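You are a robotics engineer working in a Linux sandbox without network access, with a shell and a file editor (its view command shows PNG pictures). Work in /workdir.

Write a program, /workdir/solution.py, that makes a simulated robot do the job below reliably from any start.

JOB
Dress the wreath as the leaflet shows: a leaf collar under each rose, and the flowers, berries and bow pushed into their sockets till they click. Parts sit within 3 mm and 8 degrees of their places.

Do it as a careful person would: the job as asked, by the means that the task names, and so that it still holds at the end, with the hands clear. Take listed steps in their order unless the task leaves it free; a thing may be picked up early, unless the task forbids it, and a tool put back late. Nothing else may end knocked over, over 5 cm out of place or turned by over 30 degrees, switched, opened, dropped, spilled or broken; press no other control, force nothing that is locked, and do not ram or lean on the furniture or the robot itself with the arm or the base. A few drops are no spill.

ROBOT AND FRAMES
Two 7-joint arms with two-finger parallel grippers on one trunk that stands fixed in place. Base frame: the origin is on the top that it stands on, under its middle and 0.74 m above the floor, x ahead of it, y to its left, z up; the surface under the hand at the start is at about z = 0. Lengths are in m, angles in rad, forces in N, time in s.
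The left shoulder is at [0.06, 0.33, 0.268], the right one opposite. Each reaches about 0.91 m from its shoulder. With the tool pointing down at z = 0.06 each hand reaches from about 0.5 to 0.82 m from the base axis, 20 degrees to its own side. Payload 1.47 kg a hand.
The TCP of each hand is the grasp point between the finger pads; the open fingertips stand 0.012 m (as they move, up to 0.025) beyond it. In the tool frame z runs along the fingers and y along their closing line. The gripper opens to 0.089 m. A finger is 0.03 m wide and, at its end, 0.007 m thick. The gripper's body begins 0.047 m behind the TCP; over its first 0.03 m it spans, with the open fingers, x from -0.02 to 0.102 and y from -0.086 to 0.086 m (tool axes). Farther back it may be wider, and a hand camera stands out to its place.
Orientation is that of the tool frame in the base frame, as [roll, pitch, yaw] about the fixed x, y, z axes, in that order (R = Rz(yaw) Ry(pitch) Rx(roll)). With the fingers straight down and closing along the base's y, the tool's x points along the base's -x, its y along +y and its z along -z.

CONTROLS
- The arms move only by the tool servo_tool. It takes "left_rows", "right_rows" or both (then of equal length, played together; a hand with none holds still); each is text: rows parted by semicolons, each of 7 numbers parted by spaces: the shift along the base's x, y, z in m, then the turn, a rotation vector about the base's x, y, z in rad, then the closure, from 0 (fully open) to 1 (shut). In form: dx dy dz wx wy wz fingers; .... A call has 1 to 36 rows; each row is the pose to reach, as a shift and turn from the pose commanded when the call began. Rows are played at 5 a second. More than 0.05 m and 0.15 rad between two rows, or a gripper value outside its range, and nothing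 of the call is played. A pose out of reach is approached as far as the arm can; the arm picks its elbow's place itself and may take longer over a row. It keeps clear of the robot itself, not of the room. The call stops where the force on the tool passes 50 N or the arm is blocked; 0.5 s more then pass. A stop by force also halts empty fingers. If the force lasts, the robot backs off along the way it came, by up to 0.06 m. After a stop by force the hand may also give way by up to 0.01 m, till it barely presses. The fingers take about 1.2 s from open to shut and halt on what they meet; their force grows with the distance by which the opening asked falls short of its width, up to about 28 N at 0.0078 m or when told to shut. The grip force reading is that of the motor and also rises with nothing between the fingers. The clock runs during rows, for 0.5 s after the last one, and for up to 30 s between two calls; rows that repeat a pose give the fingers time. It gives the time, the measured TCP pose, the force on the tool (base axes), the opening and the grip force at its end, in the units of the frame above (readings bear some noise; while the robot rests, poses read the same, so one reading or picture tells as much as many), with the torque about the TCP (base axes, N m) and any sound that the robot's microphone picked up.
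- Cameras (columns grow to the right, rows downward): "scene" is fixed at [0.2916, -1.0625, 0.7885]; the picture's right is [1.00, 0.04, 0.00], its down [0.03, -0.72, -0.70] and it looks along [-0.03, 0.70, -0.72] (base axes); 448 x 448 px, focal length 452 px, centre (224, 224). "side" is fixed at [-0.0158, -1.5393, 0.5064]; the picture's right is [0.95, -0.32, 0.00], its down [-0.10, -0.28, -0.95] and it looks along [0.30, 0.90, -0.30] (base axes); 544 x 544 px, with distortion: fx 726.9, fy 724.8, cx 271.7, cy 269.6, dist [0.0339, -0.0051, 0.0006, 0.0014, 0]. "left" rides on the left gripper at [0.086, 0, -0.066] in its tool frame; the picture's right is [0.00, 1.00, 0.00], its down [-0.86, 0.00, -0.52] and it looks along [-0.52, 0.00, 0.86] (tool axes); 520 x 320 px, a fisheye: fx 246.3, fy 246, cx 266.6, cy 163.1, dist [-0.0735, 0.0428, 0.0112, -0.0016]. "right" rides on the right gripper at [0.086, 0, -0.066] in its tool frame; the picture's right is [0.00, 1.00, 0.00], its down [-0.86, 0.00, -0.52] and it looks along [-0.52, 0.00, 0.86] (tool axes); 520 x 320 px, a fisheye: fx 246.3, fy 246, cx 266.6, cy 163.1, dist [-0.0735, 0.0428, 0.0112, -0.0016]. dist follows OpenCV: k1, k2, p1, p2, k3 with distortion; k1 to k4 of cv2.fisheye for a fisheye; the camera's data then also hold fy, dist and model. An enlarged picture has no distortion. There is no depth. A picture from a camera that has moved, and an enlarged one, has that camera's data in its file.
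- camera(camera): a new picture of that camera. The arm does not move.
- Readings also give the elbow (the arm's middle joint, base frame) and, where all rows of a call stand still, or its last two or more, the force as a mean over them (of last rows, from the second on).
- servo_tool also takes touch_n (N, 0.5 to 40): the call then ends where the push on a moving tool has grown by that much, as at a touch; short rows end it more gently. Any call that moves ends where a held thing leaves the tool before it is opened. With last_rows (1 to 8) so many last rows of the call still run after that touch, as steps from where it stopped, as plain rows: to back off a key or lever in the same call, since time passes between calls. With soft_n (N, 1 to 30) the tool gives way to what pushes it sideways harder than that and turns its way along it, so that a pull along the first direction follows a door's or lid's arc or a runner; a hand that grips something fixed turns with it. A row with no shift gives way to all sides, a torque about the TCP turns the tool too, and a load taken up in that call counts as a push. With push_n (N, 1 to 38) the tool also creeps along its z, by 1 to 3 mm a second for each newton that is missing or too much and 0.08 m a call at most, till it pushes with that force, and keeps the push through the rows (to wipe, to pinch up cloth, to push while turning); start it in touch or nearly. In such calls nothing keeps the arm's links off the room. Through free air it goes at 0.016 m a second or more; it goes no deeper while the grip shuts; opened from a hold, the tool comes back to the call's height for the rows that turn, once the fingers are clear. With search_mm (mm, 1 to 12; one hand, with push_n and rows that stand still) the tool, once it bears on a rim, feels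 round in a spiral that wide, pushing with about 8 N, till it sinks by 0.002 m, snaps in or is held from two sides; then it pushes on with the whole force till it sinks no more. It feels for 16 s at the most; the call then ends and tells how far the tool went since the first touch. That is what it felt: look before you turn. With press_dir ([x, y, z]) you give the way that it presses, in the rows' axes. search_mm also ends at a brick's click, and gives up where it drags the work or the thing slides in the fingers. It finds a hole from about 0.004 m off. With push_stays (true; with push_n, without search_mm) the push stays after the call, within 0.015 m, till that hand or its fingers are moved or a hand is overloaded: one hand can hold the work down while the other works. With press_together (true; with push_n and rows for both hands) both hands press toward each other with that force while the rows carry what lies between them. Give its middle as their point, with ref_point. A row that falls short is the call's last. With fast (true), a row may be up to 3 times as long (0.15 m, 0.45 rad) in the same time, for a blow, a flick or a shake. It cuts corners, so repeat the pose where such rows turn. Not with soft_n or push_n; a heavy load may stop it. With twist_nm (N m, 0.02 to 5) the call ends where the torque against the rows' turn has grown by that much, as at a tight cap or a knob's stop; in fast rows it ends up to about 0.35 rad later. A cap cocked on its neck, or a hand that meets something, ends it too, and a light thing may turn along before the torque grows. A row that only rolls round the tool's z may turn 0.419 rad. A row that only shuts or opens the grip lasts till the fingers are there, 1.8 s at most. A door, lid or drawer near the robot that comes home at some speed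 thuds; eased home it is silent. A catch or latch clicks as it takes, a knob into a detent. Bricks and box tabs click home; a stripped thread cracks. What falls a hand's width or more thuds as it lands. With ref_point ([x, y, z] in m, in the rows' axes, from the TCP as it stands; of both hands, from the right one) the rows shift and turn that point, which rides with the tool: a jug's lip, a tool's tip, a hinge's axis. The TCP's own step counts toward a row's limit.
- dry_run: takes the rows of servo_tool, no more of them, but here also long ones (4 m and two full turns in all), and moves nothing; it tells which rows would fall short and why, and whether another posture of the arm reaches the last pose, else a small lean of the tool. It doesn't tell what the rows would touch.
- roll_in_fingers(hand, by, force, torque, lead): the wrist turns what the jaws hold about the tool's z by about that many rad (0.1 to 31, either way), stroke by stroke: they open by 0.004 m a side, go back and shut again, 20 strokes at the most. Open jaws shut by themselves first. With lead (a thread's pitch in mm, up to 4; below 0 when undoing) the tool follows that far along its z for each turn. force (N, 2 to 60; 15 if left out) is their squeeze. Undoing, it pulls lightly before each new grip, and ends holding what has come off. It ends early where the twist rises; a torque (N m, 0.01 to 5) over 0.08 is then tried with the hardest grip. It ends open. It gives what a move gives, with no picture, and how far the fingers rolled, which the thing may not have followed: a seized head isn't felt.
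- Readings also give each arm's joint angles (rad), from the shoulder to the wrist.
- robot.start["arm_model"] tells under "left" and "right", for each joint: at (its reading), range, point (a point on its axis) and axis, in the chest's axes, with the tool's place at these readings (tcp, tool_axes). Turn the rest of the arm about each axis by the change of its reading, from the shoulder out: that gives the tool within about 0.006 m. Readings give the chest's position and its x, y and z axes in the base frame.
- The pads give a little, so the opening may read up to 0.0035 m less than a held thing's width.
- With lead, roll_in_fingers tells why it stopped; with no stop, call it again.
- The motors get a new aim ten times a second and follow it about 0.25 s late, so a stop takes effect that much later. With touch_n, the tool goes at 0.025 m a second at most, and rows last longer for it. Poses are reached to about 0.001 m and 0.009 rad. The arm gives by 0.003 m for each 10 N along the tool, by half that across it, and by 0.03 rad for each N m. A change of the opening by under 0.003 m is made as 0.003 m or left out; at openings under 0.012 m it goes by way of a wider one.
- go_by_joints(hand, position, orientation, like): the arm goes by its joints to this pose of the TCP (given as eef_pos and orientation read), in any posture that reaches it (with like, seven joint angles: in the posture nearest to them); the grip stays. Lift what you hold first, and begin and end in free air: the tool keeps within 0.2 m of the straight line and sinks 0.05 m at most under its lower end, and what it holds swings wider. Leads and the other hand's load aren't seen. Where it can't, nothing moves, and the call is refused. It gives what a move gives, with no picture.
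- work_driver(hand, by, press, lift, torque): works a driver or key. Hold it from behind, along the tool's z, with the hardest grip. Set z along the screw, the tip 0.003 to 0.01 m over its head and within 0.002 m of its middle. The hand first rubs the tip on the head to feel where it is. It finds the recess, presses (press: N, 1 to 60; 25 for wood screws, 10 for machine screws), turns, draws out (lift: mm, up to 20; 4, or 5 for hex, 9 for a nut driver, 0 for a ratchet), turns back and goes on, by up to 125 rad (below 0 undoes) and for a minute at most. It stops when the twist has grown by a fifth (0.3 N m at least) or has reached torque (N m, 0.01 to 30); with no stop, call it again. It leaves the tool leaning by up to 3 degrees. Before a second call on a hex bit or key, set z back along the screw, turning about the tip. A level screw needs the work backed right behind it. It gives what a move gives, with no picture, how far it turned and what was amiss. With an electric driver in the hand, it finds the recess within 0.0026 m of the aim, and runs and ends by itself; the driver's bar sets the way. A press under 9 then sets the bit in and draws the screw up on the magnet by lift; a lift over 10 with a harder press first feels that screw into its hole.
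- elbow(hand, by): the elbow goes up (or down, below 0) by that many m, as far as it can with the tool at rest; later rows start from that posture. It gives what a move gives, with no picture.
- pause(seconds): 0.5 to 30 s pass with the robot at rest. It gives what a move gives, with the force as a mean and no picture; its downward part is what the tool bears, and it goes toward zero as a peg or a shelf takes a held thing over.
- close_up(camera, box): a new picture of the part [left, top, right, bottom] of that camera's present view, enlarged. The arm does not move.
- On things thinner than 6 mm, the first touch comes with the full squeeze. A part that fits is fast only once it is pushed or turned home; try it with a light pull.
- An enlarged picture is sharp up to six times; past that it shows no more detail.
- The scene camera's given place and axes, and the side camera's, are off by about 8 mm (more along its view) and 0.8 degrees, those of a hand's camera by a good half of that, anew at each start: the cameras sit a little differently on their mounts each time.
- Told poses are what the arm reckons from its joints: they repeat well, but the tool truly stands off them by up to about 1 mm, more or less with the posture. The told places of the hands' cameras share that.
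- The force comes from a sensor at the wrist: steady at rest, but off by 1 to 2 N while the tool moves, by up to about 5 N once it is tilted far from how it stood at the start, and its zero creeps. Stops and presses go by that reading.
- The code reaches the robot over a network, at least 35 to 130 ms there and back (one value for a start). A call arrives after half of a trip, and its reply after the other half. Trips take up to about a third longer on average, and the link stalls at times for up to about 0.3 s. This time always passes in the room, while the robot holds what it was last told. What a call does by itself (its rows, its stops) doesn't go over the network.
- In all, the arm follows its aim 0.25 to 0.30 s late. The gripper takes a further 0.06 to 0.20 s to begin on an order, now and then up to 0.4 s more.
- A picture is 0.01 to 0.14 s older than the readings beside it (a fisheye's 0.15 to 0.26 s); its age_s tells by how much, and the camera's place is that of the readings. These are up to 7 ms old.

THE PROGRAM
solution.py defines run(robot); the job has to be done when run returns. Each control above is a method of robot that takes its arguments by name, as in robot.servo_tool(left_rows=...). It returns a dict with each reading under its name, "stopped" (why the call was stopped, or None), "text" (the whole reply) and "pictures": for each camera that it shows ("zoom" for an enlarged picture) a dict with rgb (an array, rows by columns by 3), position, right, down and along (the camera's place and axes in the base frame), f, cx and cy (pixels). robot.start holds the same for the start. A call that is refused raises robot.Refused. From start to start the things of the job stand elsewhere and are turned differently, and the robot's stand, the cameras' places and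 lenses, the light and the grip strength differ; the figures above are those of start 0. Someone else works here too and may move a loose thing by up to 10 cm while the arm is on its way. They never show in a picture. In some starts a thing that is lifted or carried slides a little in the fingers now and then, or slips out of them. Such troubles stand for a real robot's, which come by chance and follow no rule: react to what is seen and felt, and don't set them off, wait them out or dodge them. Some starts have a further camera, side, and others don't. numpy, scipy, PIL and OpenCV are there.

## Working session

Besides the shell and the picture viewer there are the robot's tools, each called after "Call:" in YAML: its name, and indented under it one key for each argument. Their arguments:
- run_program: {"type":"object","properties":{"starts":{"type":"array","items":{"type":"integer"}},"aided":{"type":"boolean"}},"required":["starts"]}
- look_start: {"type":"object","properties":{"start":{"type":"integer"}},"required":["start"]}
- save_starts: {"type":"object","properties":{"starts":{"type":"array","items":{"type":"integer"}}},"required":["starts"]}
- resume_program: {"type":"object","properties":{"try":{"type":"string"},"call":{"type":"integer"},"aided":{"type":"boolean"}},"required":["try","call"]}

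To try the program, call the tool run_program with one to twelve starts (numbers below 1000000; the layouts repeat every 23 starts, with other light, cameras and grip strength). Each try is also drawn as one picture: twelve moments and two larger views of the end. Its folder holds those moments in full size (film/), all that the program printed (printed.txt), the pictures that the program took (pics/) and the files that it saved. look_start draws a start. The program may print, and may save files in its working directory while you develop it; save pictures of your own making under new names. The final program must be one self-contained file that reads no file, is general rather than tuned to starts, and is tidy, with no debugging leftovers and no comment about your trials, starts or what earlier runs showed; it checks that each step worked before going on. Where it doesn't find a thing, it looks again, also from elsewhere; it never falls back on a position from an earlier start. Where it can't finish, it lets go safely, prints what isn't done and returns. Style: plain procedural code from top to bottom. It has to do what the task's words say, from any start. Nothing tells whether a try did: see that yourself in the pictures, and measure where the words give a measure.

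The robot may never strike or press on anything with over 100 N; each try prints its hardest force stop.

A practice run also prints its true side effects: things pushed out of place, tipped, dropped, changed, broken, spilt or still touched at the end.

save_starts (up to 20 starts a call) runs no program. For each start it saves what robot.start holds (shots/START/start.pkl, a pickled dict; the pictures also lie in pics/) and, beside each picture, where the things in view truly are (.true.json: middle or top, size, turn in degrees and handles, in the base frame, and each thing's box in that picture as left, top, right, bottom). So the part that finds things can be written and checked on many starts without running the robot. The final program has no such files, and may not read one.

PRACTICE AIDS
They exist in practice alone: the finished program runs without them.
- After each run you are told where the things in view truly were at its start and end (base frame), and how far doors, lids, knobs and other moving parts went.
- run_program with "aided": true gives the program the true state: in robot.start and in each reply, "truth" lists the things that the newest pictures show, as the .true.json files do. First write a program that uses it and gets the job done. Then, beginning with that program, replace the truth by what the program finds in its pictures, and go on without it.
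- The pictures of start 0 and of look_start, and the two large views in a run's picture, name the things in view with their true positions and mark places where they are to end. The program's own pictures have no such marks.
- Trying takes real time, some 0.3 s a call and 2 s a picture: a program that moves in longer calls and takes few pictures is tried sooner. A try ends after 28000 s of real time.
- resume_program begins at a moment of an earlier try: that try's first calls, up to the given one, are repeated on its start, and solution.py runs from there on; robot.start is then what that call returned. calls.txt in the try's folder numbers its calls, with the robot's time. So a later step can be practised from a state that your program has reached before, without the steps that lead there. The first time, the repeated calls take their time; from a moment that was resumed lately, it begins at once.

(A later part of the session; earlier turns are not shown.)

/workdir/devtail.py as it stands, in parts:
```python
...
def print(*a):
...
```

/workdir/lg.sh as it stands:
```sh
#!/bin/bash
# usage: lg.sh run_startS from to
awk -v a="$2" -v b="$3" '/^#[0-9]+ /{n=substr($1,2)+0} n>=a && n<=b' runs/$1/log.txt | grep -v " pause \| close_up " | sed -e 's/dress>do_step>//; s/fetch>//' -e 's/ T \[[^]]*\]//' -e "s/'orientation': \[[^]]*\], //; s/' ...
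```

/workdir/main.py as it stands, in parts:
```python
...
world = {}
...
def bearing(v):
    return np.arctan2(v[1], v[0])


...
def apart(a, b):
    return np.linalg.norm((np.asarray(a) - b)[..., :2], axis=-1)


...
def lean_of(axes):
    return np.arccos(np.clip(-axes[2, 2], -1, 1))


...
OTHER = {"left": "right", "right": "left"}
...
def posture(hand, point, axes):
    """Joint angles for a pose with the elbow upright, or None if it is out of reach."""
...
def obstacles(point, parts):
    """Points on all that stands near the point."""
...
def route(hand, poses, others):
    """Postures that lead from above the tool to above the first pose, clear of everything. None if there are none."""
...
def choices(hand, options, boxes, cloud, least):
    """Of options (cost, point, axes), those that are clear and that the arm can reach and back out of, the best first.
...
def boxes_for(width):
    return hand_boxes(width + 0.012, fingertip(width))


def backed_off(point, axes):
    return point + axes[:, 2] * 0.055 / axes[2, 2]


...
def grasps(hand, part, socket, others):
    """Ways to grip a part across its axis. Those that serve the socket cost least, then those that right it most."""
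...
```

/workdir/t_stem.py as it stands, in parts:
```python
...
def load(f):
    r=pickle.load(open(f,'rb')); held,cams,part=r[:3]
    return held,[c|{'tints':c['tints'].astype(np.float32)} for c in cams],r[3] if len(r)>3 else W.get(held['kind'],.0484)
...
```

```bash
cd /workdir && sed -n 258,322p runs/034_start36/out.txt | cut -c1-260; ./lg.sh 034_start36 1033 1062 | cut -c1-250 | head -90
```

```text
#956 bow [ 157.4 -516.9   37.4] 34deg 1.32 0
#960    sight 0 [ 2. -1.  0.]
#971    look right ['bow [ 157.5 -517.1   36.6] 33deg 1.34', 'berry [ 257.9 -400.4   26. ] 135deg 0.38']
#975    grasp lean 33 askew 0 room 11.3
#978    check 1.9 [ 0.  -0.2  0. ]
#979    reached [0.2 0.4 0.2]
#980    width 0.0136 [0.8, 0.2, 0.1]
#984    lost the bow [ 0.392 -0.357  0.154]
#994    look right ['bow [ 481.8 -395.2   28.1] 146deg 1.37']
#994 bow [ 481.8 -395.2   28.1] 146deg 1.37 0
#998    sight 0 [ 1.6 -0.8  0. ]
#1007    look right ['bow [ 481.4 -395.2   28. ] 146deg 1.62']
#1007 bow [ 481.4 -395.2   28. ] 146deg 1.62 1
#1011    sight 0 [ 1.4 -0.6  0. ]
#1020    look right ['bow [ 481.7 -395.2   27.8] 147deg 1.60']
#1020 bow [ 481.7 -395.2   27.8] 147deg 1.60 2
#1024    sight 0 [ 1.5 -0.8  0. ]
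#1033    look right ['bow [ 481.6 -395.1   27.6] 146deg 1.61']
#1036    grasp lean 38 askew 170 room -0.5
#1038    reached [ 2.8 10.4 14.5]
#1038    no grip 0.0296
#1040 bow [ 481.6 -395.1   27.6] 146deg 1.61 3
#1045    sight 0 [ 1.9 -0.8  0. ]
#1055    look right ['bow [ 481.5 -394.5   27.9] 147deg 1.60']
#1058    grasp lean 37 askew 170 room 0.1
#1060    reached [ 2.2 10.3 14. ]
#1060    no grip 0.03
#1062 berry [484.1 132.9  34.4] 131deg 0.63 0
#1066    sight 7 [ 1.9 -0.5  0. ]
#1078    look right ['berry [494.  133.7  24.6] 135deg 1.47']
#1082    grasp lean 35 askew 100 room 7.2
#1085    check 0.96 [0.7 0.3 0. ]
#1086    reached [ 0.3 -0.1 -0.7]
#1087    width 0.038 [0.4, 0.4, -0.1]
#1090    lost the berry [0.412 0.093 0.127]
#1100    look right []
#1129    survey 9 [('bow', 0.48, -0.39), ('berry', 0.27, -0.4), ('cream', 0.07, 0.0), ('bow', 0.46, -0.36), ('berry', 0.42, 0.24)]
#1129 berry [ 267.4 -404.5   34. ] 0deg 0.61 1
#1132    sight 7 [ 1.7 -0.6  0. ]
#1142    look right ['berry [ 257.8 -401.7   25.1] 132deg 0.94']
#1146    refused left [ 0.238 -0.325  0.153] [ 1.3   0.84  0.    1.03 -0.    1.28  2.  ] it found no way there; nothing moved
#1146 berry [ 257.8 -401.7   25.1] 132deg 0.94 2
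#1150    sight 7 [ 2.1 -0.5  0. ]
#1160    look right ['berry [ 257.2 -401.7   25.3] 135deg 1.17']
#1164    grasp lean 37 askew 100 room -0.4
#1166    reached [-0.5  0.1  0.1]
#1167    width 0.0392 [0.8, 0.3, 0.3]
#1177    laid down, lean 63, tilt 37, height -2.0
#1179 berry [330.3  30.5  29.6] 0deg 1.00 0
#1185    sight 7 [-0.  -0.4  0. ]
#1194    look right ['berry [333.4  31.   27.8] 49deg 1.02']
#1197    grasp lean 29 askew 20 room 8.0
#1200    check 0.97 [ 0.  -0.5  0. ]
#1201    reached [-0.1  0.3 -0.2]
#1202    width 0.0376 [1.2, 0.4, 0.0]
#1215    measured berry moved [-0.4  0.3  2.3] turned [-0. -2. -0.] contrast [0.66 0.76 0.73] aside [0.25 1.5 ]
#1219    socket 7 lean 22
#1220    probe 4 height -0.1 False
#1221    probe 11 height -1.5 True
#1223 berry in socket 7 at 1812 s
#1223 bow [ 462.4 -361.    60. ] 0deg 0.40 0
#1228    sight 0 [0.1 3.5 0. ]
#1238    look right ['bow [ 481.5 -394.8   27.5] 146deg 1.64']
#1238 berry [421.9 239.   34. ] 0deg 0.33 0
#1241    sight 11 [1.6 2.2 0. ]
  >>>    look right ['bow [ 481.6 -395.1   27.6] 146deg 1.61']
#1034 1509.2 dress>pick>travel>go go_by_joints {'right', [0.494, -0.34, 0.141], 'like': [0.257, 0.22, 0.0, 2.087, -0.612, 1.246, 1.354]}
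    right pos [0.4945, -0.3401, 0.1411] rpy [2.555, -0.324, -0.674] F [1.1, 0.1, 0.0] w 0.0888 q [0.237, 0.222, 0.021, 2.086, -0.614, 1.248, 1.356]
#1035 1509.2 dress>pick>travel dry_run {'right': '2 rows, last -0.00959 -0.04175 -0.09691 0 0 0 0'}
#1036 1511.8 dress>pick>travel servo_tool {'right': '10 rows, last 0 0 -0.04191 0 0 0 0', 'touch_n': 6}
    right pos [0.4941, -0.3406, 0.0997] rpy [2.555, -0.325, -0.677] F [1.2, 0.2, -0.2] w 0.0888 q [0.236, 0.298, 0.014, 2.11, -0.641, 1.162, 1.415]
  >>>    grasp lean 38 askew 170 room -0.5
#1037 1513.7 dress>pick>grip>shift servo_tool {'right': '2 rows, last 0 0 0 0 0 0 0.66216'}
    right pos [0.4941, -0.3405, 0.0998] rpy [2.555, -0.325, -0.677] F [1.2, 0.1, 0.1] w 0.0296 q [0.236, 0.298, 0.014, 2.11, -0.641, 1.162, 1.415]
#1038 1516.7 dress>pick servo_tool {'right': '14 rows, last -0.00959 -0.04175 -0.05500 0 0 0 0.66216', 'touch_n': 4}
    right pos [0.4873, -0.3718, 0.0591] rpy [2.557, -0.325, -0.677] F [1.2, 0.0, 0.3] w 0.0296 q [0.197, 0.349, -0.026, 2.176, -0.705, 1.035, 1.447]
    | stopped in row 12 (right hand): the force on the tool changed by as much as was asked; the commanded pose now lies on the row's line, as far along as the tool got
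  >>>    reached [ 2.8 10.4 14.5]
  >>>    no grip 0.0296
#1039 1518.1 dress>pick>let_go>grip>shift servo_tool {'right': '2 rows, last 0 0 0 0 0 0 0.54279'}
    right pos [0.4873, -0.3717, 0.0591] rpy [2.557, -0.325, -0.677] F [1.1, 0.1, -0.2] w 0.0404 q [0.197, 0.349, -0.026, 2.176, -0.705, 1.035, 1.447]
#1040 1519.7 dress>pick>let_go servo_tool {'right': '5 rows, last 0.00959 0.04175 0.05500 0 0 0 0.54279'}
    right pos [0.4965, -0.329, 0.1136] rpy [2.557, -0.324, -0.675] F [1.1, 0.2, -0.2] w 0.0404 q [0.253, 0.284, 0.021, 2.082, -0.62, 1.206, 1.405]
  >>> bow [ 481.6 -395.1   27.6] 146deg 1.61 3
#1041 1521.1 dress>sight>open_wide servo_tool {'right': '4 rows, last 0 0 0.02767 0 0 0 0'}
    right pos [0.4966, -0.3293, 0.1415] rpy [2.557, -0.324, -0.675] F [1.1, 0.1, -0.1] w 0.0888 q [0.255, 0.236, 0.024, 2.063, -0.602, 1.265, 1.367]
#1042 1522.7 dress>sight>travel>go go_by_joints {'right', [0.317, -0.221, 0.212], 'like': [0.625, -0.502, 0.012, 2.555, -0.301, 1.301, 1.573]}
    right pos [0.317, -0.2215, 0.2118] rpy [2.911, -0.276, -0.796] F [0.6, 0.3, 0.0] w 0.0888 q [0.588, -0.503, 0.045, 2.557, -0.29, 1.295, 1.562]
#1043 1524.3 dress>sight>travel>go go_by_joints {'right', [0.151, -0.19, 0.162], 'like': [0.994, -1.241, 0.0, 3.046, -0.0, 1.336, 1.779]}
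    right pos [0.1503, -0.1897, 0.1618] rpy [-3.138, 0.0, -0.782] F [0.6, -0.1, -0.1] w 0.0888 q [0.955, -1.248, 0.042, 3.047, 0.042, 1.337, 1.74]
  >>>    sight 0 [ 1.9 -0.8  0. ]
#1046 1527.1 dress>look>look>views_of>travel>go go_by_joints {'right', [0.286, -0.205, 0.187], 'like': [0.478, -0.738, 0.02, 2.779, 0.02, 1.099, 2.29]}
    right pos [0.2871, -0.2057, 0.1871] rpy [3.136, 0.005, -1.806] F [0.7, 0.2, -0.1] w 0.0888 q [0.483, -0.735, 0.01, 2.777, 0.017, 1.1, 2.29]
#1047 1528.7 dress>look>look>views_of>travel>go go_by_joints {'right', [0.43, -0.329, 0.154], 'like': [0.004, -0.231, 0.0, 2.512, -0.0, 0.861, 2.843]}
    right pos [0.4306, -0.3289, 0.154] rpy [-3.14, -0.004, -2.84] F [0.7, -0.1, 0.3] w 0.0888 q [-0.01, -0.227, 0.016, 2.508, 0.002, 0.864, 2.843]
#1050 1532.5 dress>look>look>views_of>travel>go go_by_joints {'right', [0.494, -0.447, 0.154], 'like': [-0.264, 0.027, 0.0, 2.235, 0.0, 0.879, 1.08]}
    right pos [0.4945, -0.4473, 0.1541] rpy [3.142, -0.003, -1.342] F [0.7, 0.4, -0.2] w 0.0888 q [-0.059, 0.028, -0.202, 2.236, 0.002, 0.876, 1.079]
#1053 1535.8 dress>look>look>views_of>travel>go go_by_joints {'right', [0.499, -0.312, 0.154], 'like': [0.04, -0.005, 0.0, 2.274, 0.0, 0.873, -0.11]}
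    right pos [0.4988, -0.3118, 0.1537] rpy [3.138, 0.004, 0.152] F [0.8, 0.1, -0.2] w 0.0888 q [0.08, -0.005, -0.038, 2.272, -0.003, 0.876, -0.106]
  >>>    look right ['bow [ 481.5 -394.5   27.9] 147deg 1.60']
#1056 1540.7 dress>pick>travel>go go_by_joints {'right', [0.493, -0.341, 0.141], 'like': [0.251, 0.208, 0.0, 2.101, -0.608, 1.229, 1.356]}
    right pos [0.4934, -0.3411, 0.1412] rpy [2.573, -0.33, -0.686] F [1.0, 0.3, 0.0] w 0.0888 q [0.274, 0.208, -0.024, 2.101, -0.604, 1.227, 1.358]
#1057 1540.7 dress>pick>travel dry_run {'right': '2 rows, last -0.00902 -0.04065 -0.09594 0 0 0 0'}
#1058 1543.3 dress>pick>travel servo_tool {'right': '10 rows, last 0 0 -0.04094 0 0 0 0', 'touch_n': 6}
    right pos [0.4931, -0.3412, 0.1001] rpy [2.571, -0.328, -0.684] F [0.7, 0.3, -0.1] w 0.0888 q [0.271, 0.284, -0.03, 2.126, -0.628, 1.14, 1.41]
  >>>    grasp lean 37 askew 170 room 0.1
#1059 1545.2 dress>pick>grip>shift servo_tool {'right': '2 rows, last 0 0 0 0 0 0 0.66216'}
    right pos [0.4931, -0.3412, 0.1] rpy [2.571, -0.328, -0.684] F [0.8, 0.3, 0.0] w 0.03 q [0.271, 0.284, -0.03, 2.128, -0.628, 1.14, 1.41]
#1060 1548.2 dress>pick servo_tool {'right': '14 rows, last -0.00902 -0.04065 -0.05500 0 0 0 0.66216', 'touch_n': 4}
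    right pos [0.4865, -0.3715, 0.0591] rpy [2.571, -0.327, -0.684] F [1.0, 0.4, 0.3] w 0.03 q [0.232, 0.34, -0.068, 2.189, -0.691, 1.011, 1.442]
    | stopped in row 12 (right hand): the force on the tool changed by as much as was asked; the commanded pose now lies on the row's line, as far along as the tool got
  >>>    reached [ 2.2 10.3 14. ]
  >>>    no grip 0.03
#1061 1549.6 dress>pick>let_go>grip>shift servo_tool {'right': '2 rows, last 0 0 0 0 0 0 0.53829'}
    right pos [0.4865, -0.3714, 0.059] rpy [2.571, -0.328, -0.684] F [1.0, 0.4, -0.1] w 0.0408 q [0.232, 0.34, -0.068, 2.189, -0.691, 1.011, 1.443]
#1062 1551.2 dress>pick>let_go servo_tool {'right': '5 rows, last 0.00902 0.04065 0.05500 0 0 0 0.53829'}
    right pos [0.4957, -0.33, 0.1142] rpy [2.572, -0.328, -0.684] F [1.0, 0.1, -0.1] w 0.0408 q [0.286, 0.272, -0.021, 2.098, -0.607, 1.185, 1.401]
  >>> berry [484.1 132.9  34.4] 131deg 0.63 0
```

```bash
cd /workdir && grep -n "berry \[ 13" runs/034_start38/out.txt | head -3 | cut -c1-200; grep -n "bow in" runs/034_start38/out.txt; ./lg.sh 034_start38 1078 1096 | cut -c1-250 | head -90
```

```text
191:#733 berry [ 139.3 -251.5   34. ] 0deg 0.90 0
193:#748    look right ['berry [ 136.8 -251.9   27.5] 3deg 0.83', 'bow [ 199.7 -240.    63.6] 2deg 0.80', 'bow [ 200.4 -240.1   63.3] 2deg 0.80']
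196:#764    look left ['berry [ 136.4 -252.2   27.5] 3deg 0.88', 'bow [ 191.9 -269.6   60.8] 36deg 0.25', 'bow [ 205.  -241.6   56.8] 87deg 0.30', 'berry [ 136.3 -252.    28. ] 2deg 0.88']
190:#733 bow in socket 0 at 1065 s
  >>>    look right ['berry [ 136.4 -251.7   27.8] 18deg 0.84', 'bow [ 201.  -282.    65.4] 51deg 0.22', 'bow [ 197.4 -242.6   62.8] 40deg 0.50']
#1079 1611.1 dress>look>look>views_of>travel>go go_by_joints {'right', [0.273, -0.246, 0.228], 'like': [0.39, -0.903, -0.009, 2.742, -0.008, 1.305, -1.374]}
    right pos [0.2722, -0.2458, 0.2271] rpy [-3.14, -0.002, 1.759] F [1.0, -0.9, 0.2] w 0.0884 q [0.394, -0.904, -0.016, 2.744, -0.01, 1.304, -1.372]
#1080 1613.0 dress>look>look>views_of>travel>go go_by_joints {'right', [0.331, -0.456, 0.283], 'like': [-0.429, -0.621, -0.005, 2.433, -0.004, 1.331, -1.012]}
    right pos [0.3306, -0.4573, 0.2835] rpy [3.141, 0.0, 0.579] F [1.2, -1.2, 0.1] w 0.0884 q [-0.442, -0.623, 0.002, 2.433, 0.002, 1.33, -1.019]
#1081 1615.5 dress>look>look>views_of>travel>go go_by_joints {'right', [0.18, -0.69, 0.318], 'like': [-1.249, -0.339, 0.0, 2.124, 0.0, 1.357, -0.649]}
    right pos [0.1806, -0.6894, 0.3178] rpy [3.141, 0.004, -0.597] F [1.2, -1.0, -0.1] w 0.0884 q [-1.265, -0.337, 0.017, 2.122, 0.003, 1.358, -0.653]
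#1082 1618.1 dress>look>look>views_of>travel>go go_by_joints {'left', [0.461, -0.005, 0.213], 'like': [0.796, 0.228, -0.126, 1.794, 0.076, 1.172, 1.803]}
    left pos [0.4617, -0.0045, 0.2128] rpy [-3.084, 0.03, 1.162] F [0.4, 0.1, -0.3] w 0.0884 q [0.749, 0.223, -0.08, 1.798, 0.066, 1.168, 1.805]
#1083 1619.8 dress>look>look>views_of>travel>go go_by_joints {'left', [0.22, -0.238, 0.153], 'like': [1.298, 0.472, 0.0, 1.627, 0.0, 1.042, 2.671]}
    left pos [0.2204, -0.2374, 0.1527] rpy [-3.14, -0.003, 1.373] F [0.2, 0.0, -0.3] w 0.0884 q [1.283, 0.471, 0.014, 1.627, -0.007, 1.047, 2.672]
  >>>    refused left [ 0.216 -0.224  0.153] [1.3  0.42 0.   1.71 0.   1.02 0.42] it found no way there; nothing moved
#1087 1624.6 dress>look>look>views_of>travel>go go_by_joints {'left', [0.192, -0.187, 0.153], 'like': [1.323, 0.289, 0.0, 1.897, -0.0, 0.955, 0.973]}
    left pos [0.1917, -0.1864, 0.1523] rpy [-3.14, 0.0, -0.349] F [0.2, 0.0, -0.8] w 0.0884 q [1.279, 0.286, 0.045, 1.901, -0.017, 0.956, 0.984]
#1090 1627.1 dress>look>look>views_of>travel>go go_by_joints {'left', [0.178, -0.133, 0.262], 'like': [1.323, 0.011, 0.0, 1.93, -0.001, 1.203, 0.975]}
    left pos [0.1779, -0.1333, 0.2625] rpy [-3.14, -0.002, -0.349] F [0.4, -0.1, -0.9] w 0.0884 q [1.258, 0.007, 0.065, 1.932, -0.002, 1.203, 0.976]
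  >>>    refused left [ 0.166 -0.127  0.262] [ 1.34 -0.02  0.    1.97 -0.    1.2  -0.76] it found no way there; nothing moved
#1092 1629.8 dress>look>look>views_of>travel>go go_by_joints {'left', [0.17, -0.132, 0.153], 'like': [1.338, 0.11, 0.0, 2.138, -0.0, 0.894, 2.636]}
    left pos [0.1707, -0.1322, 0.1528] rpy [3.141, -0.002, 1.298] F [0.6, -0.3, -0.2] w 0.0884 q [1.267, 0.108, 0.07, 2.138, -0.01, 0.895, 2.642]
  >>>    look left ['berry [ 135.9 -251.7   28.1] 1deg 0.84', 'bow [ 192.5 -279.2   54. ] 52deg 0.33', 'bow [ 189.6 -241.7   47.3] 93deg 0.28']
  >>>    refused left [ 0.155 -0.245  0.119] [1.3  0.49 0.   1.73 0.42 0.95 1.34] it found no way there; nothing moved
  >>> berry [ 135.9 -251.7   28.1] 1deg 0.84 2
#1096 1644.1 dress>sight>travel>go go_by_joints {'left', [0.444, -0.032, 0.346], 'like': [0.725, 0.045, 0.035, 1.691, -0.002, 1.256, 1.312]}
    left pos [0.444, -0.0317, 0.3462] rpy [2.997, -0.038, 0.555] F [0.2, -0.5, 0.0] w 0.0884 q [0.885, 0.042, -0.133, 1.693, 0.005, 1.257, 1.304]
```

```bash
cd /workdir && cat pics.py; ls runs/034_start36/pics | tail -300 | awk 'NR%6==0' | head -60; ls runs/034_start36/film; ls shots 2>/dev/null | head -30
```

```text
# python pics.py run_startS size cols call... : sheet of the program's pictures, by call number of log.txt
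import sys,re,glob
from dv import *
def files(run):
    calls=[int(l.split()[0][1:]) for l in open(f'runs/{run}/log.txt') if re.match(r'#\d+ \S+ \S* ?(close_up|camera) ',l)]
    fs=sorted([f[:-4] for f in glob.glob(f'runs/{run}/pics/*.png') if not f.split('/')[-1].startswith('000_')],key=lambda f:int(f.split('/')[-1].split('_')[0]))
    assert len(calls)==len(fs),(len(calls),len(fs))
    return dict(zip(calls,fs))
if __name__=='__main__':
    F=files(sys.argv[1]); n=int(sys.argv[2]); rows=[]
    for a in sys.argv[4:]:
        lo,hi=(map(int,a.split('-')) if '-' in a else (int(a),int(a)))
        for c in [c for c in F if lo<=c<=hi]:
            o=pic(F[c])['rgb']; o=cv2.resize(o,(n*o.shape[1]//o.shape[0],n),interpolation=cv2.INTER_AREA); rows.append(label((255*(o/255.)**.7).astype(np.uint8),str(c)))
    sheet(rows,int(sys.argv[3]))
1567_zoom.png
170_zoom.png
180_zoom.png
190_zoom.png
220_zoom.png
231_zoom.png
255_zoom.png
264_zoom.png
289_zoom.png
299_zoom.png
324_zoom.png
337_zoom.png
368_zoom.png
378_zoom.png
391_zoom.png
416_zoom.png
434_zoom.png
446_zoom.png
468_zoom.png
490_zoom.png
504_zoom.png
527_zoom.png
544_zoom.png
557_zoom.png
578_zoom.png
600_zoom.png
613_zoom.png
636_zoom.png
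656_zoom.png
668_zoom.png
692_zoom.png
710_zoom.png
722_zoom.png
735_zoom.png
747_zoom.png
771_zoom.png
792_zoom.png
803_zoom.png
813_zoom.png
835_zoom.png
853_zoom.png
866_zoom.png
879_zoom.png
899_zoom.png
915_zoom.png
934_zoom.png
944_zoom.png
962_zoom.png
981_zoom.png
994_zoom.png
00_0s.png
01_49s.png
02_127s.png
03_199s.png
04_309s.png
05_486s.png
06_747s.png
07_923s.png
08_1139s.png
09_1408s.png
10_1924s.png
11_2239s.png
0
1
10
11
12
13
14
15
16
17
18
19
2
20
21
22
3
4
5
6
7
8
9
```

View /workdir/runs/034_start38/film.png

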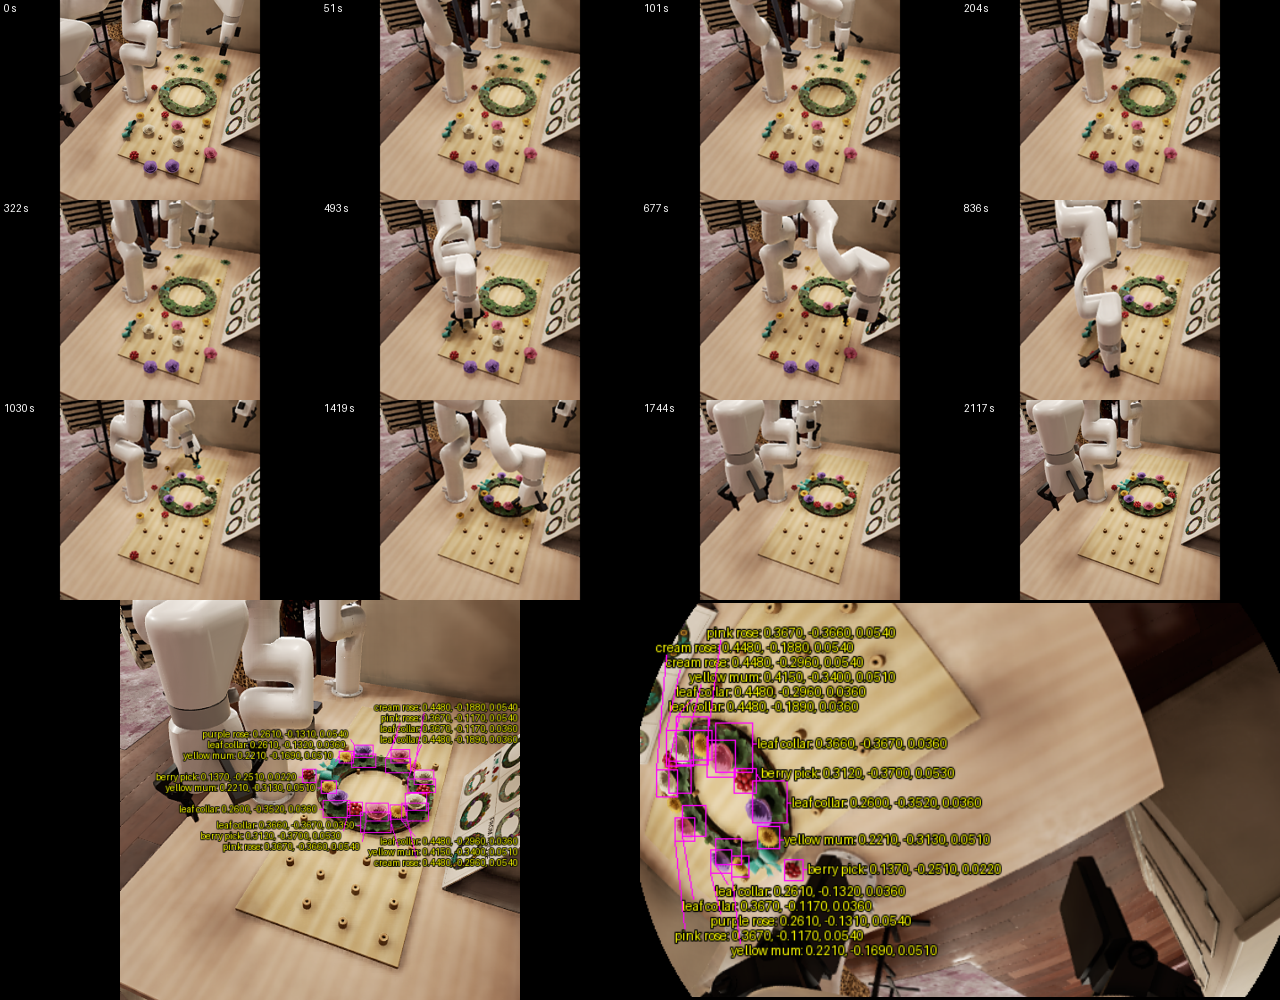

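```bash
cd /workdir && ls runs/034_start38/ck_7* && cat > t_38.py <<'E'
import pickle, numpy as np, itertools, sys
from main import *
import main
world.update(pickle.load(open('runs/034_start38/'+sys.argv[1],'rb')))
world['done']=[p for p in world['done'] if p['kind']!='bow']
print([(p['kind'],p['socket']) for p in world['done']])
part={'kind':'berry','point':np.array([.1364,-.2522,.0275]),'axes':np.eye(3),'score':1}
others=[p for p in world['parts'] if apart(p['point'],part['point'])>.03 and p['kind']!='bow']
for hand in ('right','left'):
    ways=choices(hand,grasps(hand,part,3,others),boxes_for(.039),obstacles(part['point'],others),0.0015)
    n=0
    for point,axes in itertools.islice(ways,25):
        r=route(hand,[(backed_off(point,axes),axes),(point,axes)],world['parked'][OTHER[hand]])
        print(hand,point.round(3),'lean %.0f toward %.0f'%(np.degrees(lean_of(axes)),np.degrees(bearing(axes[:,2]))),'cam %.0f'%np.degrees(bearing(axes[:,0])),posture(hand,point,axes).round(2),r is not None)
print(world['arms']['right']['range'])
E
python t_38.py ck_739.pkl 2>&1 | tail -60
```

```text
runs/034_start38/ck_738.pkl
runs/034_start38/ck_748.pkl
runs/034_start38/ck_770.pkl
Traceback (most recent call last):
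  File "/workdir/t_38.py", line 4, in <module>
    world.update(pickle.load(open('runs/034_start38/'+sys.argv[1],'rb')))
                             ~~~~^^^^^^^^^^^^^^^^^^^^^^^^^^^^^^^^^^^^^^
FileNotFoundError: [Errno 2] No such file or directory: 'runs/034_start38/ck_739.pkl'
```

```bash
cd /workdir && python pics.py 034_start36 330 3 1020-1033 1037-1039; cat > t_lay.py <<'E'
import json,glob,numpy as np,pickle
for s in range(23):
    d=pickle.load(open(f'data/{s}.pkl','rb'))
    t=d['truth']
    out=[]
    for x in (t.values() if isinstance(t,dict) else t):
        c=np.array(x['centre']); r=np.linalg.norm(c[:2]-[.06,-.33])
        if r<.17: out.append((x['name'],c.round(3).tolist(),x.get('tilt'),round(r,3)))
    print(s,out)
E
python t_lay.py
```

```text
0 []
1 []
2 []
3 []
4 []
5 [('cream rose', [0.145, -0.444, 0.023], 0, np.float64(0.142))]
6 []
7 [('berry pick', [0.173, -0.439, 0.031], 0, np.float64(0.157))]
8 []
9 []
10 []
11 []
12 [('yellow mum', [0.19, -0.41, 0.031], 0, np.float64(0.153))]
13 []
14 [('yellow mum', [0.146, -0.457, 0.02], 0, np.float64(0.153))]
15 [('berry pick', [0.137, -0.251, 0.022], 0, np.float64(0.11))]
16 [('yellow mum', [0.19, -0.41, 0.031], 0, np.float64(0.153))]
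17 []
18 []
19 []
20 []
21 []
22 [('yellow mum', [0.163, -0.457, 0.029], 0, np.float64(0.164))]
```

```bash
cd /workdir && python t_38.py ck_738.pkl 2>&1 | tail -60
```

```text
[('collar', 6), ('cream', 6), ('collar', 8), ('cream', 8), ('collar', 4), ('pink', 4), ('collar', 10), ('pink', 10), ('collar', 2), ('purple', 2), ('collar', 12), ('purple', 12)]
right [ 0.146 -0.25   0.045] lean 30 toward -165 cam 15 [ 0.53 -0.4   0.    3.04  0.15  1.02  0.15] True
right [ 0.145 -0.25   0.042] lean 30 toward -165 cam 15 [ 0.53 -0.39  0.    3.04  0.16  1.    0.15] True
right [ 0.141 -0.251  0.048] lean 30 toward -165 cam 15 [ 0.53 -0.44  0.    3.05  0.16  1.04  0.16] True
right [ 0.143 -0.25   0.04 ] lean 30 toward -165 cam 15 [ 0.53 -0.38  0.    3.05  0.16  0.99  0.15] True
right [ 0.14  -0.251  0.045] lean 30 toward -165 cam 15 [ 0.54 -0.43  0.    3.06  0.16  1.03  0.16] True
right [ 0.151 -0.248  0.042] lean 30 toward -165 cam 15 [ 0.52 -0.36  0.    3.02  0.15  1.    0.14] True
right [ 0.152 -0.252  0.042] lean 30 toward 180 cam -0 [ 0.39 -0.4   0.    3.05  0.23  0.99  0.21] True
right [ 0.15  -0.249  0.039] lean 30 toward -165 cam 15 [ 0.52 -0.35  0.    3.03  0.16  0.98  0.14] True
right [ 0.141 -0.25   0.048] lean 30 toward -150 cam 30 [ 0.66 -0.41  0.    3.03  0.08  1.04  0.08] True
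right [ 0.141 -0.253  0.042] lean 40 toward 165 cam 165 [ 0.2  -0.26  0.    3.01  0.33  1.07 -2.94] True
right [ 0.142 -0.254  0.044] lean 40 toward 165 cam 165 [ 0.2  -0.27  0.    3.    0.33  1.08 -2.94] True
right [ 0.144 -0.254  0.047] lean 40 toward 165 cam 165 [ 0.19 -0.28  0.    2.99  0.32  1.09 -2.94] True
right [ 0.149 -0.256  0.043] lean 40 toward 165 cam 165 [ 0.18 -0.24  0.    2.98  0.32  1.07 -2.95] True
right [ 0.147 -0.255  0.04 ] lean 40 toward 165 cam 165 [ 0.19 -0.23  0.    2.99  0.33  1.06 -2.95] True
right [ 0.152 -0.252  0.042] lean 30 toward 180 cam 180 [ 0.39 -0.41  0.    3.06  0.23  0.99 -2.93] True
right [ 0.128 -0.237  0.039] lean 40 toward -60 cam 120 [ 1.56 -0.27  0.    3.03 -0.39  1.04 -0.22] True
right [ 0.128 -0.237  0.039] lean 40 toward -60 cam -60 [ 1.56 -0.27  0.    3.03 -0.39  1.04  2.92] True
left [ 0.143 -0.252  0.04 ] lean 30 toward 180 cam -0 [1.26 0.76 0.   1.54 0.57 1.09 0.93] True
left [ 0.141 -0.249  0.043] lean 20 toward -150 cam 30 [1.34 0.58 0.   1.84 0.54 0.69 1.45] True
left [ 0.142 -0.251  0.043] lean 20 toward -165 cam 15 [1.33 0.63 0.   1.74 0.48 0.83 1.25] True
left [ 0.143 -0.25   0.046] lean 20 toward -165 cam 15 [1.32 0.62 0.   1.74 0.48 0.83 1.25] True
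left [ 0.145 -0.252  0.042] lean 30 toward 180 cam -0 [1.26 0.75 0.   1.53 0.56 1.1  0.93] True
left [ 0.138 -0.252  0.043] lean 30 toward 180 cam -0 [1.27 0.75 0.   1.55 0.57 1.09 0.94] True
left [ 0.137 -0.252  0.045] lean 20 toward -165 cam 15 [1.34 0.63 0.   1.74 0.48 0.83 1.26] True
left [ 0.136 -0.252  0.043] lean 20 toward -165 cam 15 [1.34 0.63 0.   1.74 0.48 0.82 1.26] True
left [ 0.141 -0.25   0.041] lean 20 toward -150 cam 30 [1.35 0.59 0.   1.84 0.54 0.68 1.45] True
left [ 0.141 -0.251  0.041] lean 20 toward -165 cam 15 [1.33 0.64 0.   1.74 0.48 0.82 1.25] True
left [ 0.142 -0.249  0.046] lean 20 toward -150 cam 30 [1.34 0.57 0.   1.84 0.54 0.69 1.45] True
left [ 0.137 -0.252  0.045] lean 20 toward -150 cam 30 [1.35 0.58 0.   1.84 0.54 0.69 1.47] True
left [ 0.137 -0.252  0.048] lean 20 toward -150 cam 30 [1.35 0.57 0.   1.84 0.53 0.7  1.47] True
left [ 0.14  -0.252  0.045] lean 30 toward 180 cam -0 [1.27 0.74 0.   1.54 0.57 1.1  0.94] True
left [ 0.138 -0.252  0.048] lean 20 toward -165 cam 15 [1.33 0.62 0.   1.74 0.48 0.83 1.26] True
left [ 0.146 -0.25   0.045] lean 30 toward -165 cam 15 [1.26 0.66 0.   1.71 0.68 0.92 1.07] True
left [ 0.146 -0.252  0.045] lean 30 toward 180 cam -0 [1.25 0.75 0.   1.53 0.56 1.11 0.94] True
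left [ 0.136 -0.253  0.043] lean 20 toward -150 cam 30 [1.36 0.59 0.   1.83 0.54 0.69 1.46] True
left [ 0.148 -0.249  0.044] lean 20 toward -165 cam 15 [1.32 0.63 0.   1.74 0.48 0.84 1.24] True
left [ 0.145 -0.25   0.042] lean 30 toward -165 cam 15 [1.26 0.66 0.   1.71 0.68 0.92 1.06] True
left [ 0.141 -0.251  0.048] lean 30 toward -165 cam 15 [1.27 0.65 0.   1.71 0.68 0.92 1.08] True
left [ 0.141 -0.252  0.048] lean 30 toward 180 cam -0 [1.26 0.74 0.   1.54 0.56 1.1  0.94] True
left [ 0.141 -0.252  0.042] lean 40 toward 180 cam 180 [ 1.21  0.83  0.    1.45  0.69  1.24 -2.29] False
left [ 0.147 -0.249  0.041] lean 20 toward -165 cam 15 [1.32 0.63 0.   1.74 0.48 0.83 1.24] True
left [ 0.136 -0.253  0.043] lean 20 toward -135 cam 45 [1.38 0.55 0.   1.92 0.57 0.55 1.69] True
[[-3.05433, 3.05433], [-2.02458, 2.05949], [-3.05433, 3.05433], [-0.05236, 3.15905], [-3.05433, 3.05433], [-1.65806, 3.10669], [-3.05433, 3.05433]]
```

View /workdir/v/m.png

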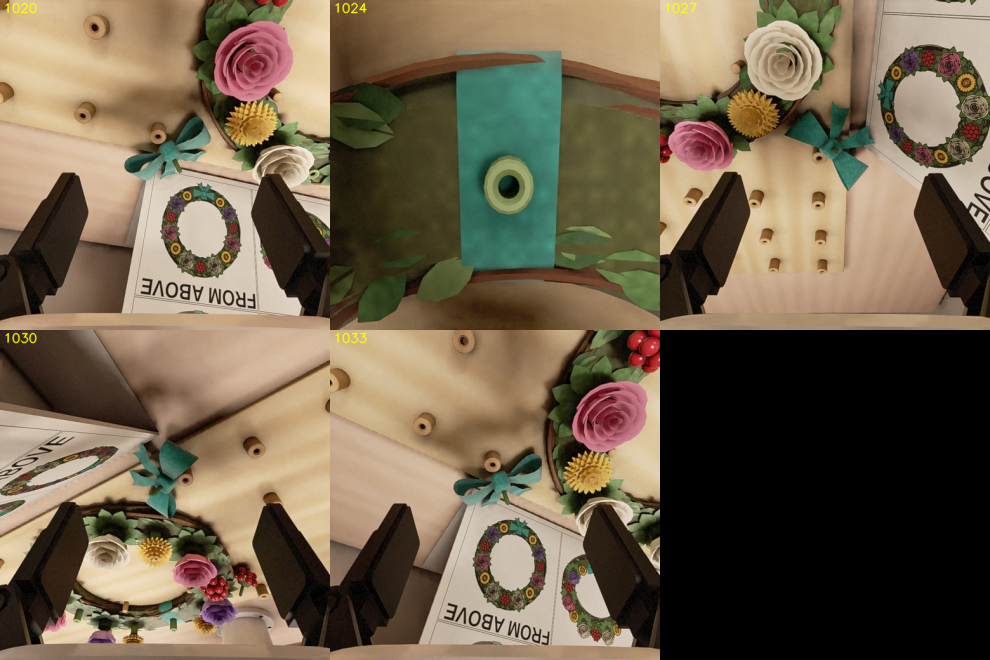

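```bash
cd /workdir && for f in runs/0{19,20,22,24,34}_*/out.txt; do grep -A3 -E "lost the (collar|bow)" $f | grep -E "lost|^#[0-9]+ (collar|bow)" | cut -c1-110 | sed "s|^|$(basename $(dirname $f)) |"; done; echo; for f in runs/0{24,34}_*/out.txt; do echo $f $(grep -c "lost the" $f); done; cat t_drop.py | head -30; sed -n 1,60p exp_drop.py
```

```text
020_start0 #129    lost the collar
020_start0 #129 collar [395.2 164.8  12. ] 0deg 0.83 0
020_start1 #291    lost the collar
020_start1 #291 collar [380.4  90.1  19.2] 0deg 0.98 1
020_start3 #1225    lost the bow
020_start3 #1724    lost the bow
020_start3 #1859    lost the bow
022_start0 #242    lost the collar [0.353 0.028 0.133]
022_start0 #252 collar [346.1  38.7  18.6] 0deg 0.98 0
024_start30 #627    lost the bow [0.404 0.143 0.163]
024_start30 #638 bow [462.2 217.4  35.5] 34deg 1.21 0
034_start36 #984    lost the bow [ 0.392 -0.357  0.154]
034_start36 #994 bow [ 481.8 -395.2   28.1] 146deg 1.37 0
034_start37 #187    lost the collar [0.352 0.166 0.121]
034_start37 #200 collar [351.6 167.3  19.2] 0deg 1.23 0
034_start38 #225    lost the collar [0.352 0.018 0.133]
034_start38 #235 collar [337.5  36.8  19.2] 1deg 1.19 0
034_start38 #637    lost the bow [ 0.188 -0.572  0.156]
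034_start38 #647 bow [ 193.4 -567.6   39.2] 23deg 1.57 0

runs/024_start25/out.txt 0
runs/024_start27/out.txt 0
runs/024_start28/out.txt 1
runs/024_start29/out.txt 0
runs/024_start30/out.txt 2
runs/024_start31/out.txt 1
runs/034_start32/out.txt 0
runs/034_start33/out.txt 3
runs/034_start34/out.txt 0
runs/034_start35/out.txt 2
runs/034_start36/out.txt 3
runs/034_start37/out.txt 2
runs/034_start38/out.txt 3
runs/034_start48/out.txt 0
from dv import *
import main as M
def rgb_of(t):
    a,b,l=cv2.split(t.astype(np.float32)+np.float32([-.19,-.36,5.0])); g=l+(a-b)/3
    return (255*(np.clip(np.exp(np.dstack([g-a,g,g+b]))-8,0,255)/255)**.7).astype(np.uint8)
def loadd(f):
    tag,point,cams,truth,done,o,ax=pickle.load(open(f,'rb'))
    run=f.split('/')[1]; ck=sorted(glob.glob(f'runs/{run}/ck_*.pkl'))[0]; M.world.update(pickle.load(open(ck,'rb')))
    M.world['done']=done
    return tag,point,[c|{'tints':c['tints'].astype(np.float32)} for c in cams],truth
def drops(run): return sorted(glob.glob(f'runs/{run}/drop_*.pkl'),key=lambda f:int(f.split('_')[-1][:-4]))
if __name__=='__main__':
    rows=[]
    for f in drops(sys.argv[1]):
        tag,point,cams,truth=loadd(f)
        t=min([t for t in truth if NAME.get(t['name'],'bow')==tag] or [None],key=lambda t:M.apart(t['centre'],point) if t else 0)
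        print(f,tag,point.round(3),t and (t['centre'],t['tilt']))
        for c in cams[:2]: rows.append(label(cv2.resize(rgb_of(c['tints']),(300,300),interpolation=cv2.INTER_AREA),tag))
    sheet(rows,4)


def drop_test(path, plan):
    def run(robot):
        world.update(_pickle.load(open("/workdir/runs/" + path, "rb")), robot=robot)
        world["now"].update(robot.start)
        _count[0] = int(path.split("_")[-1][:-4])
        rng = np.random.default_rng(_count[0] + len(plan))
        def record(tag, point):
            cams = views_of("right", np.r_[point[:2], 0.03], 0.14, 0.19, 0.13, rng.uniform(0, 0.5))
            truth = call("camera", camera="scene").get("truth")
            _pickle.dump((tag, point, _small(cams), truth, world["done"], world["origin"], world["axes"]), open("drop_%d.pkl" % _count[0], "wb"))
            print("recorded", tag)
        for kind, socket, aside, height, tilt in plan:
            loose = [p for p in world["parts"] if p["kind"] == kind and apart(p["point"], world["origin"]) > 0.2]
            if not loose:
                continue
            part = min(loose, key=lambda p: apart(p["point"], kit([0, 0.1, 0])))
            look("right", part["point"], 0)
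            near = [p for p in world["parts"] if p["kind"] == kind and apart(p["point"], part["point"]) < 0.04]
            if not near or not pick("right", near[0], 6, 0.001):
                continue
            target = kit(SOCKETS[socket] + np.r_[aside, height] * MM) + MIDDLE[kind] * UP
            tool = facing(bearing(target - shoulder("right")), tilt)
            if travel("right", target - tool @ world["held"]["right"]["point"], tool):
                world["held"]["right"] = None
                grip("right", OPEN)
                call("pause", seconds=2)
                record(kind, target)
            else:
                lay_down("right")
        for hand in OTHER:
            travel(hand, *parking(hand))
    return rungrep: runs/019_*/out.txt: No such file or directory
```

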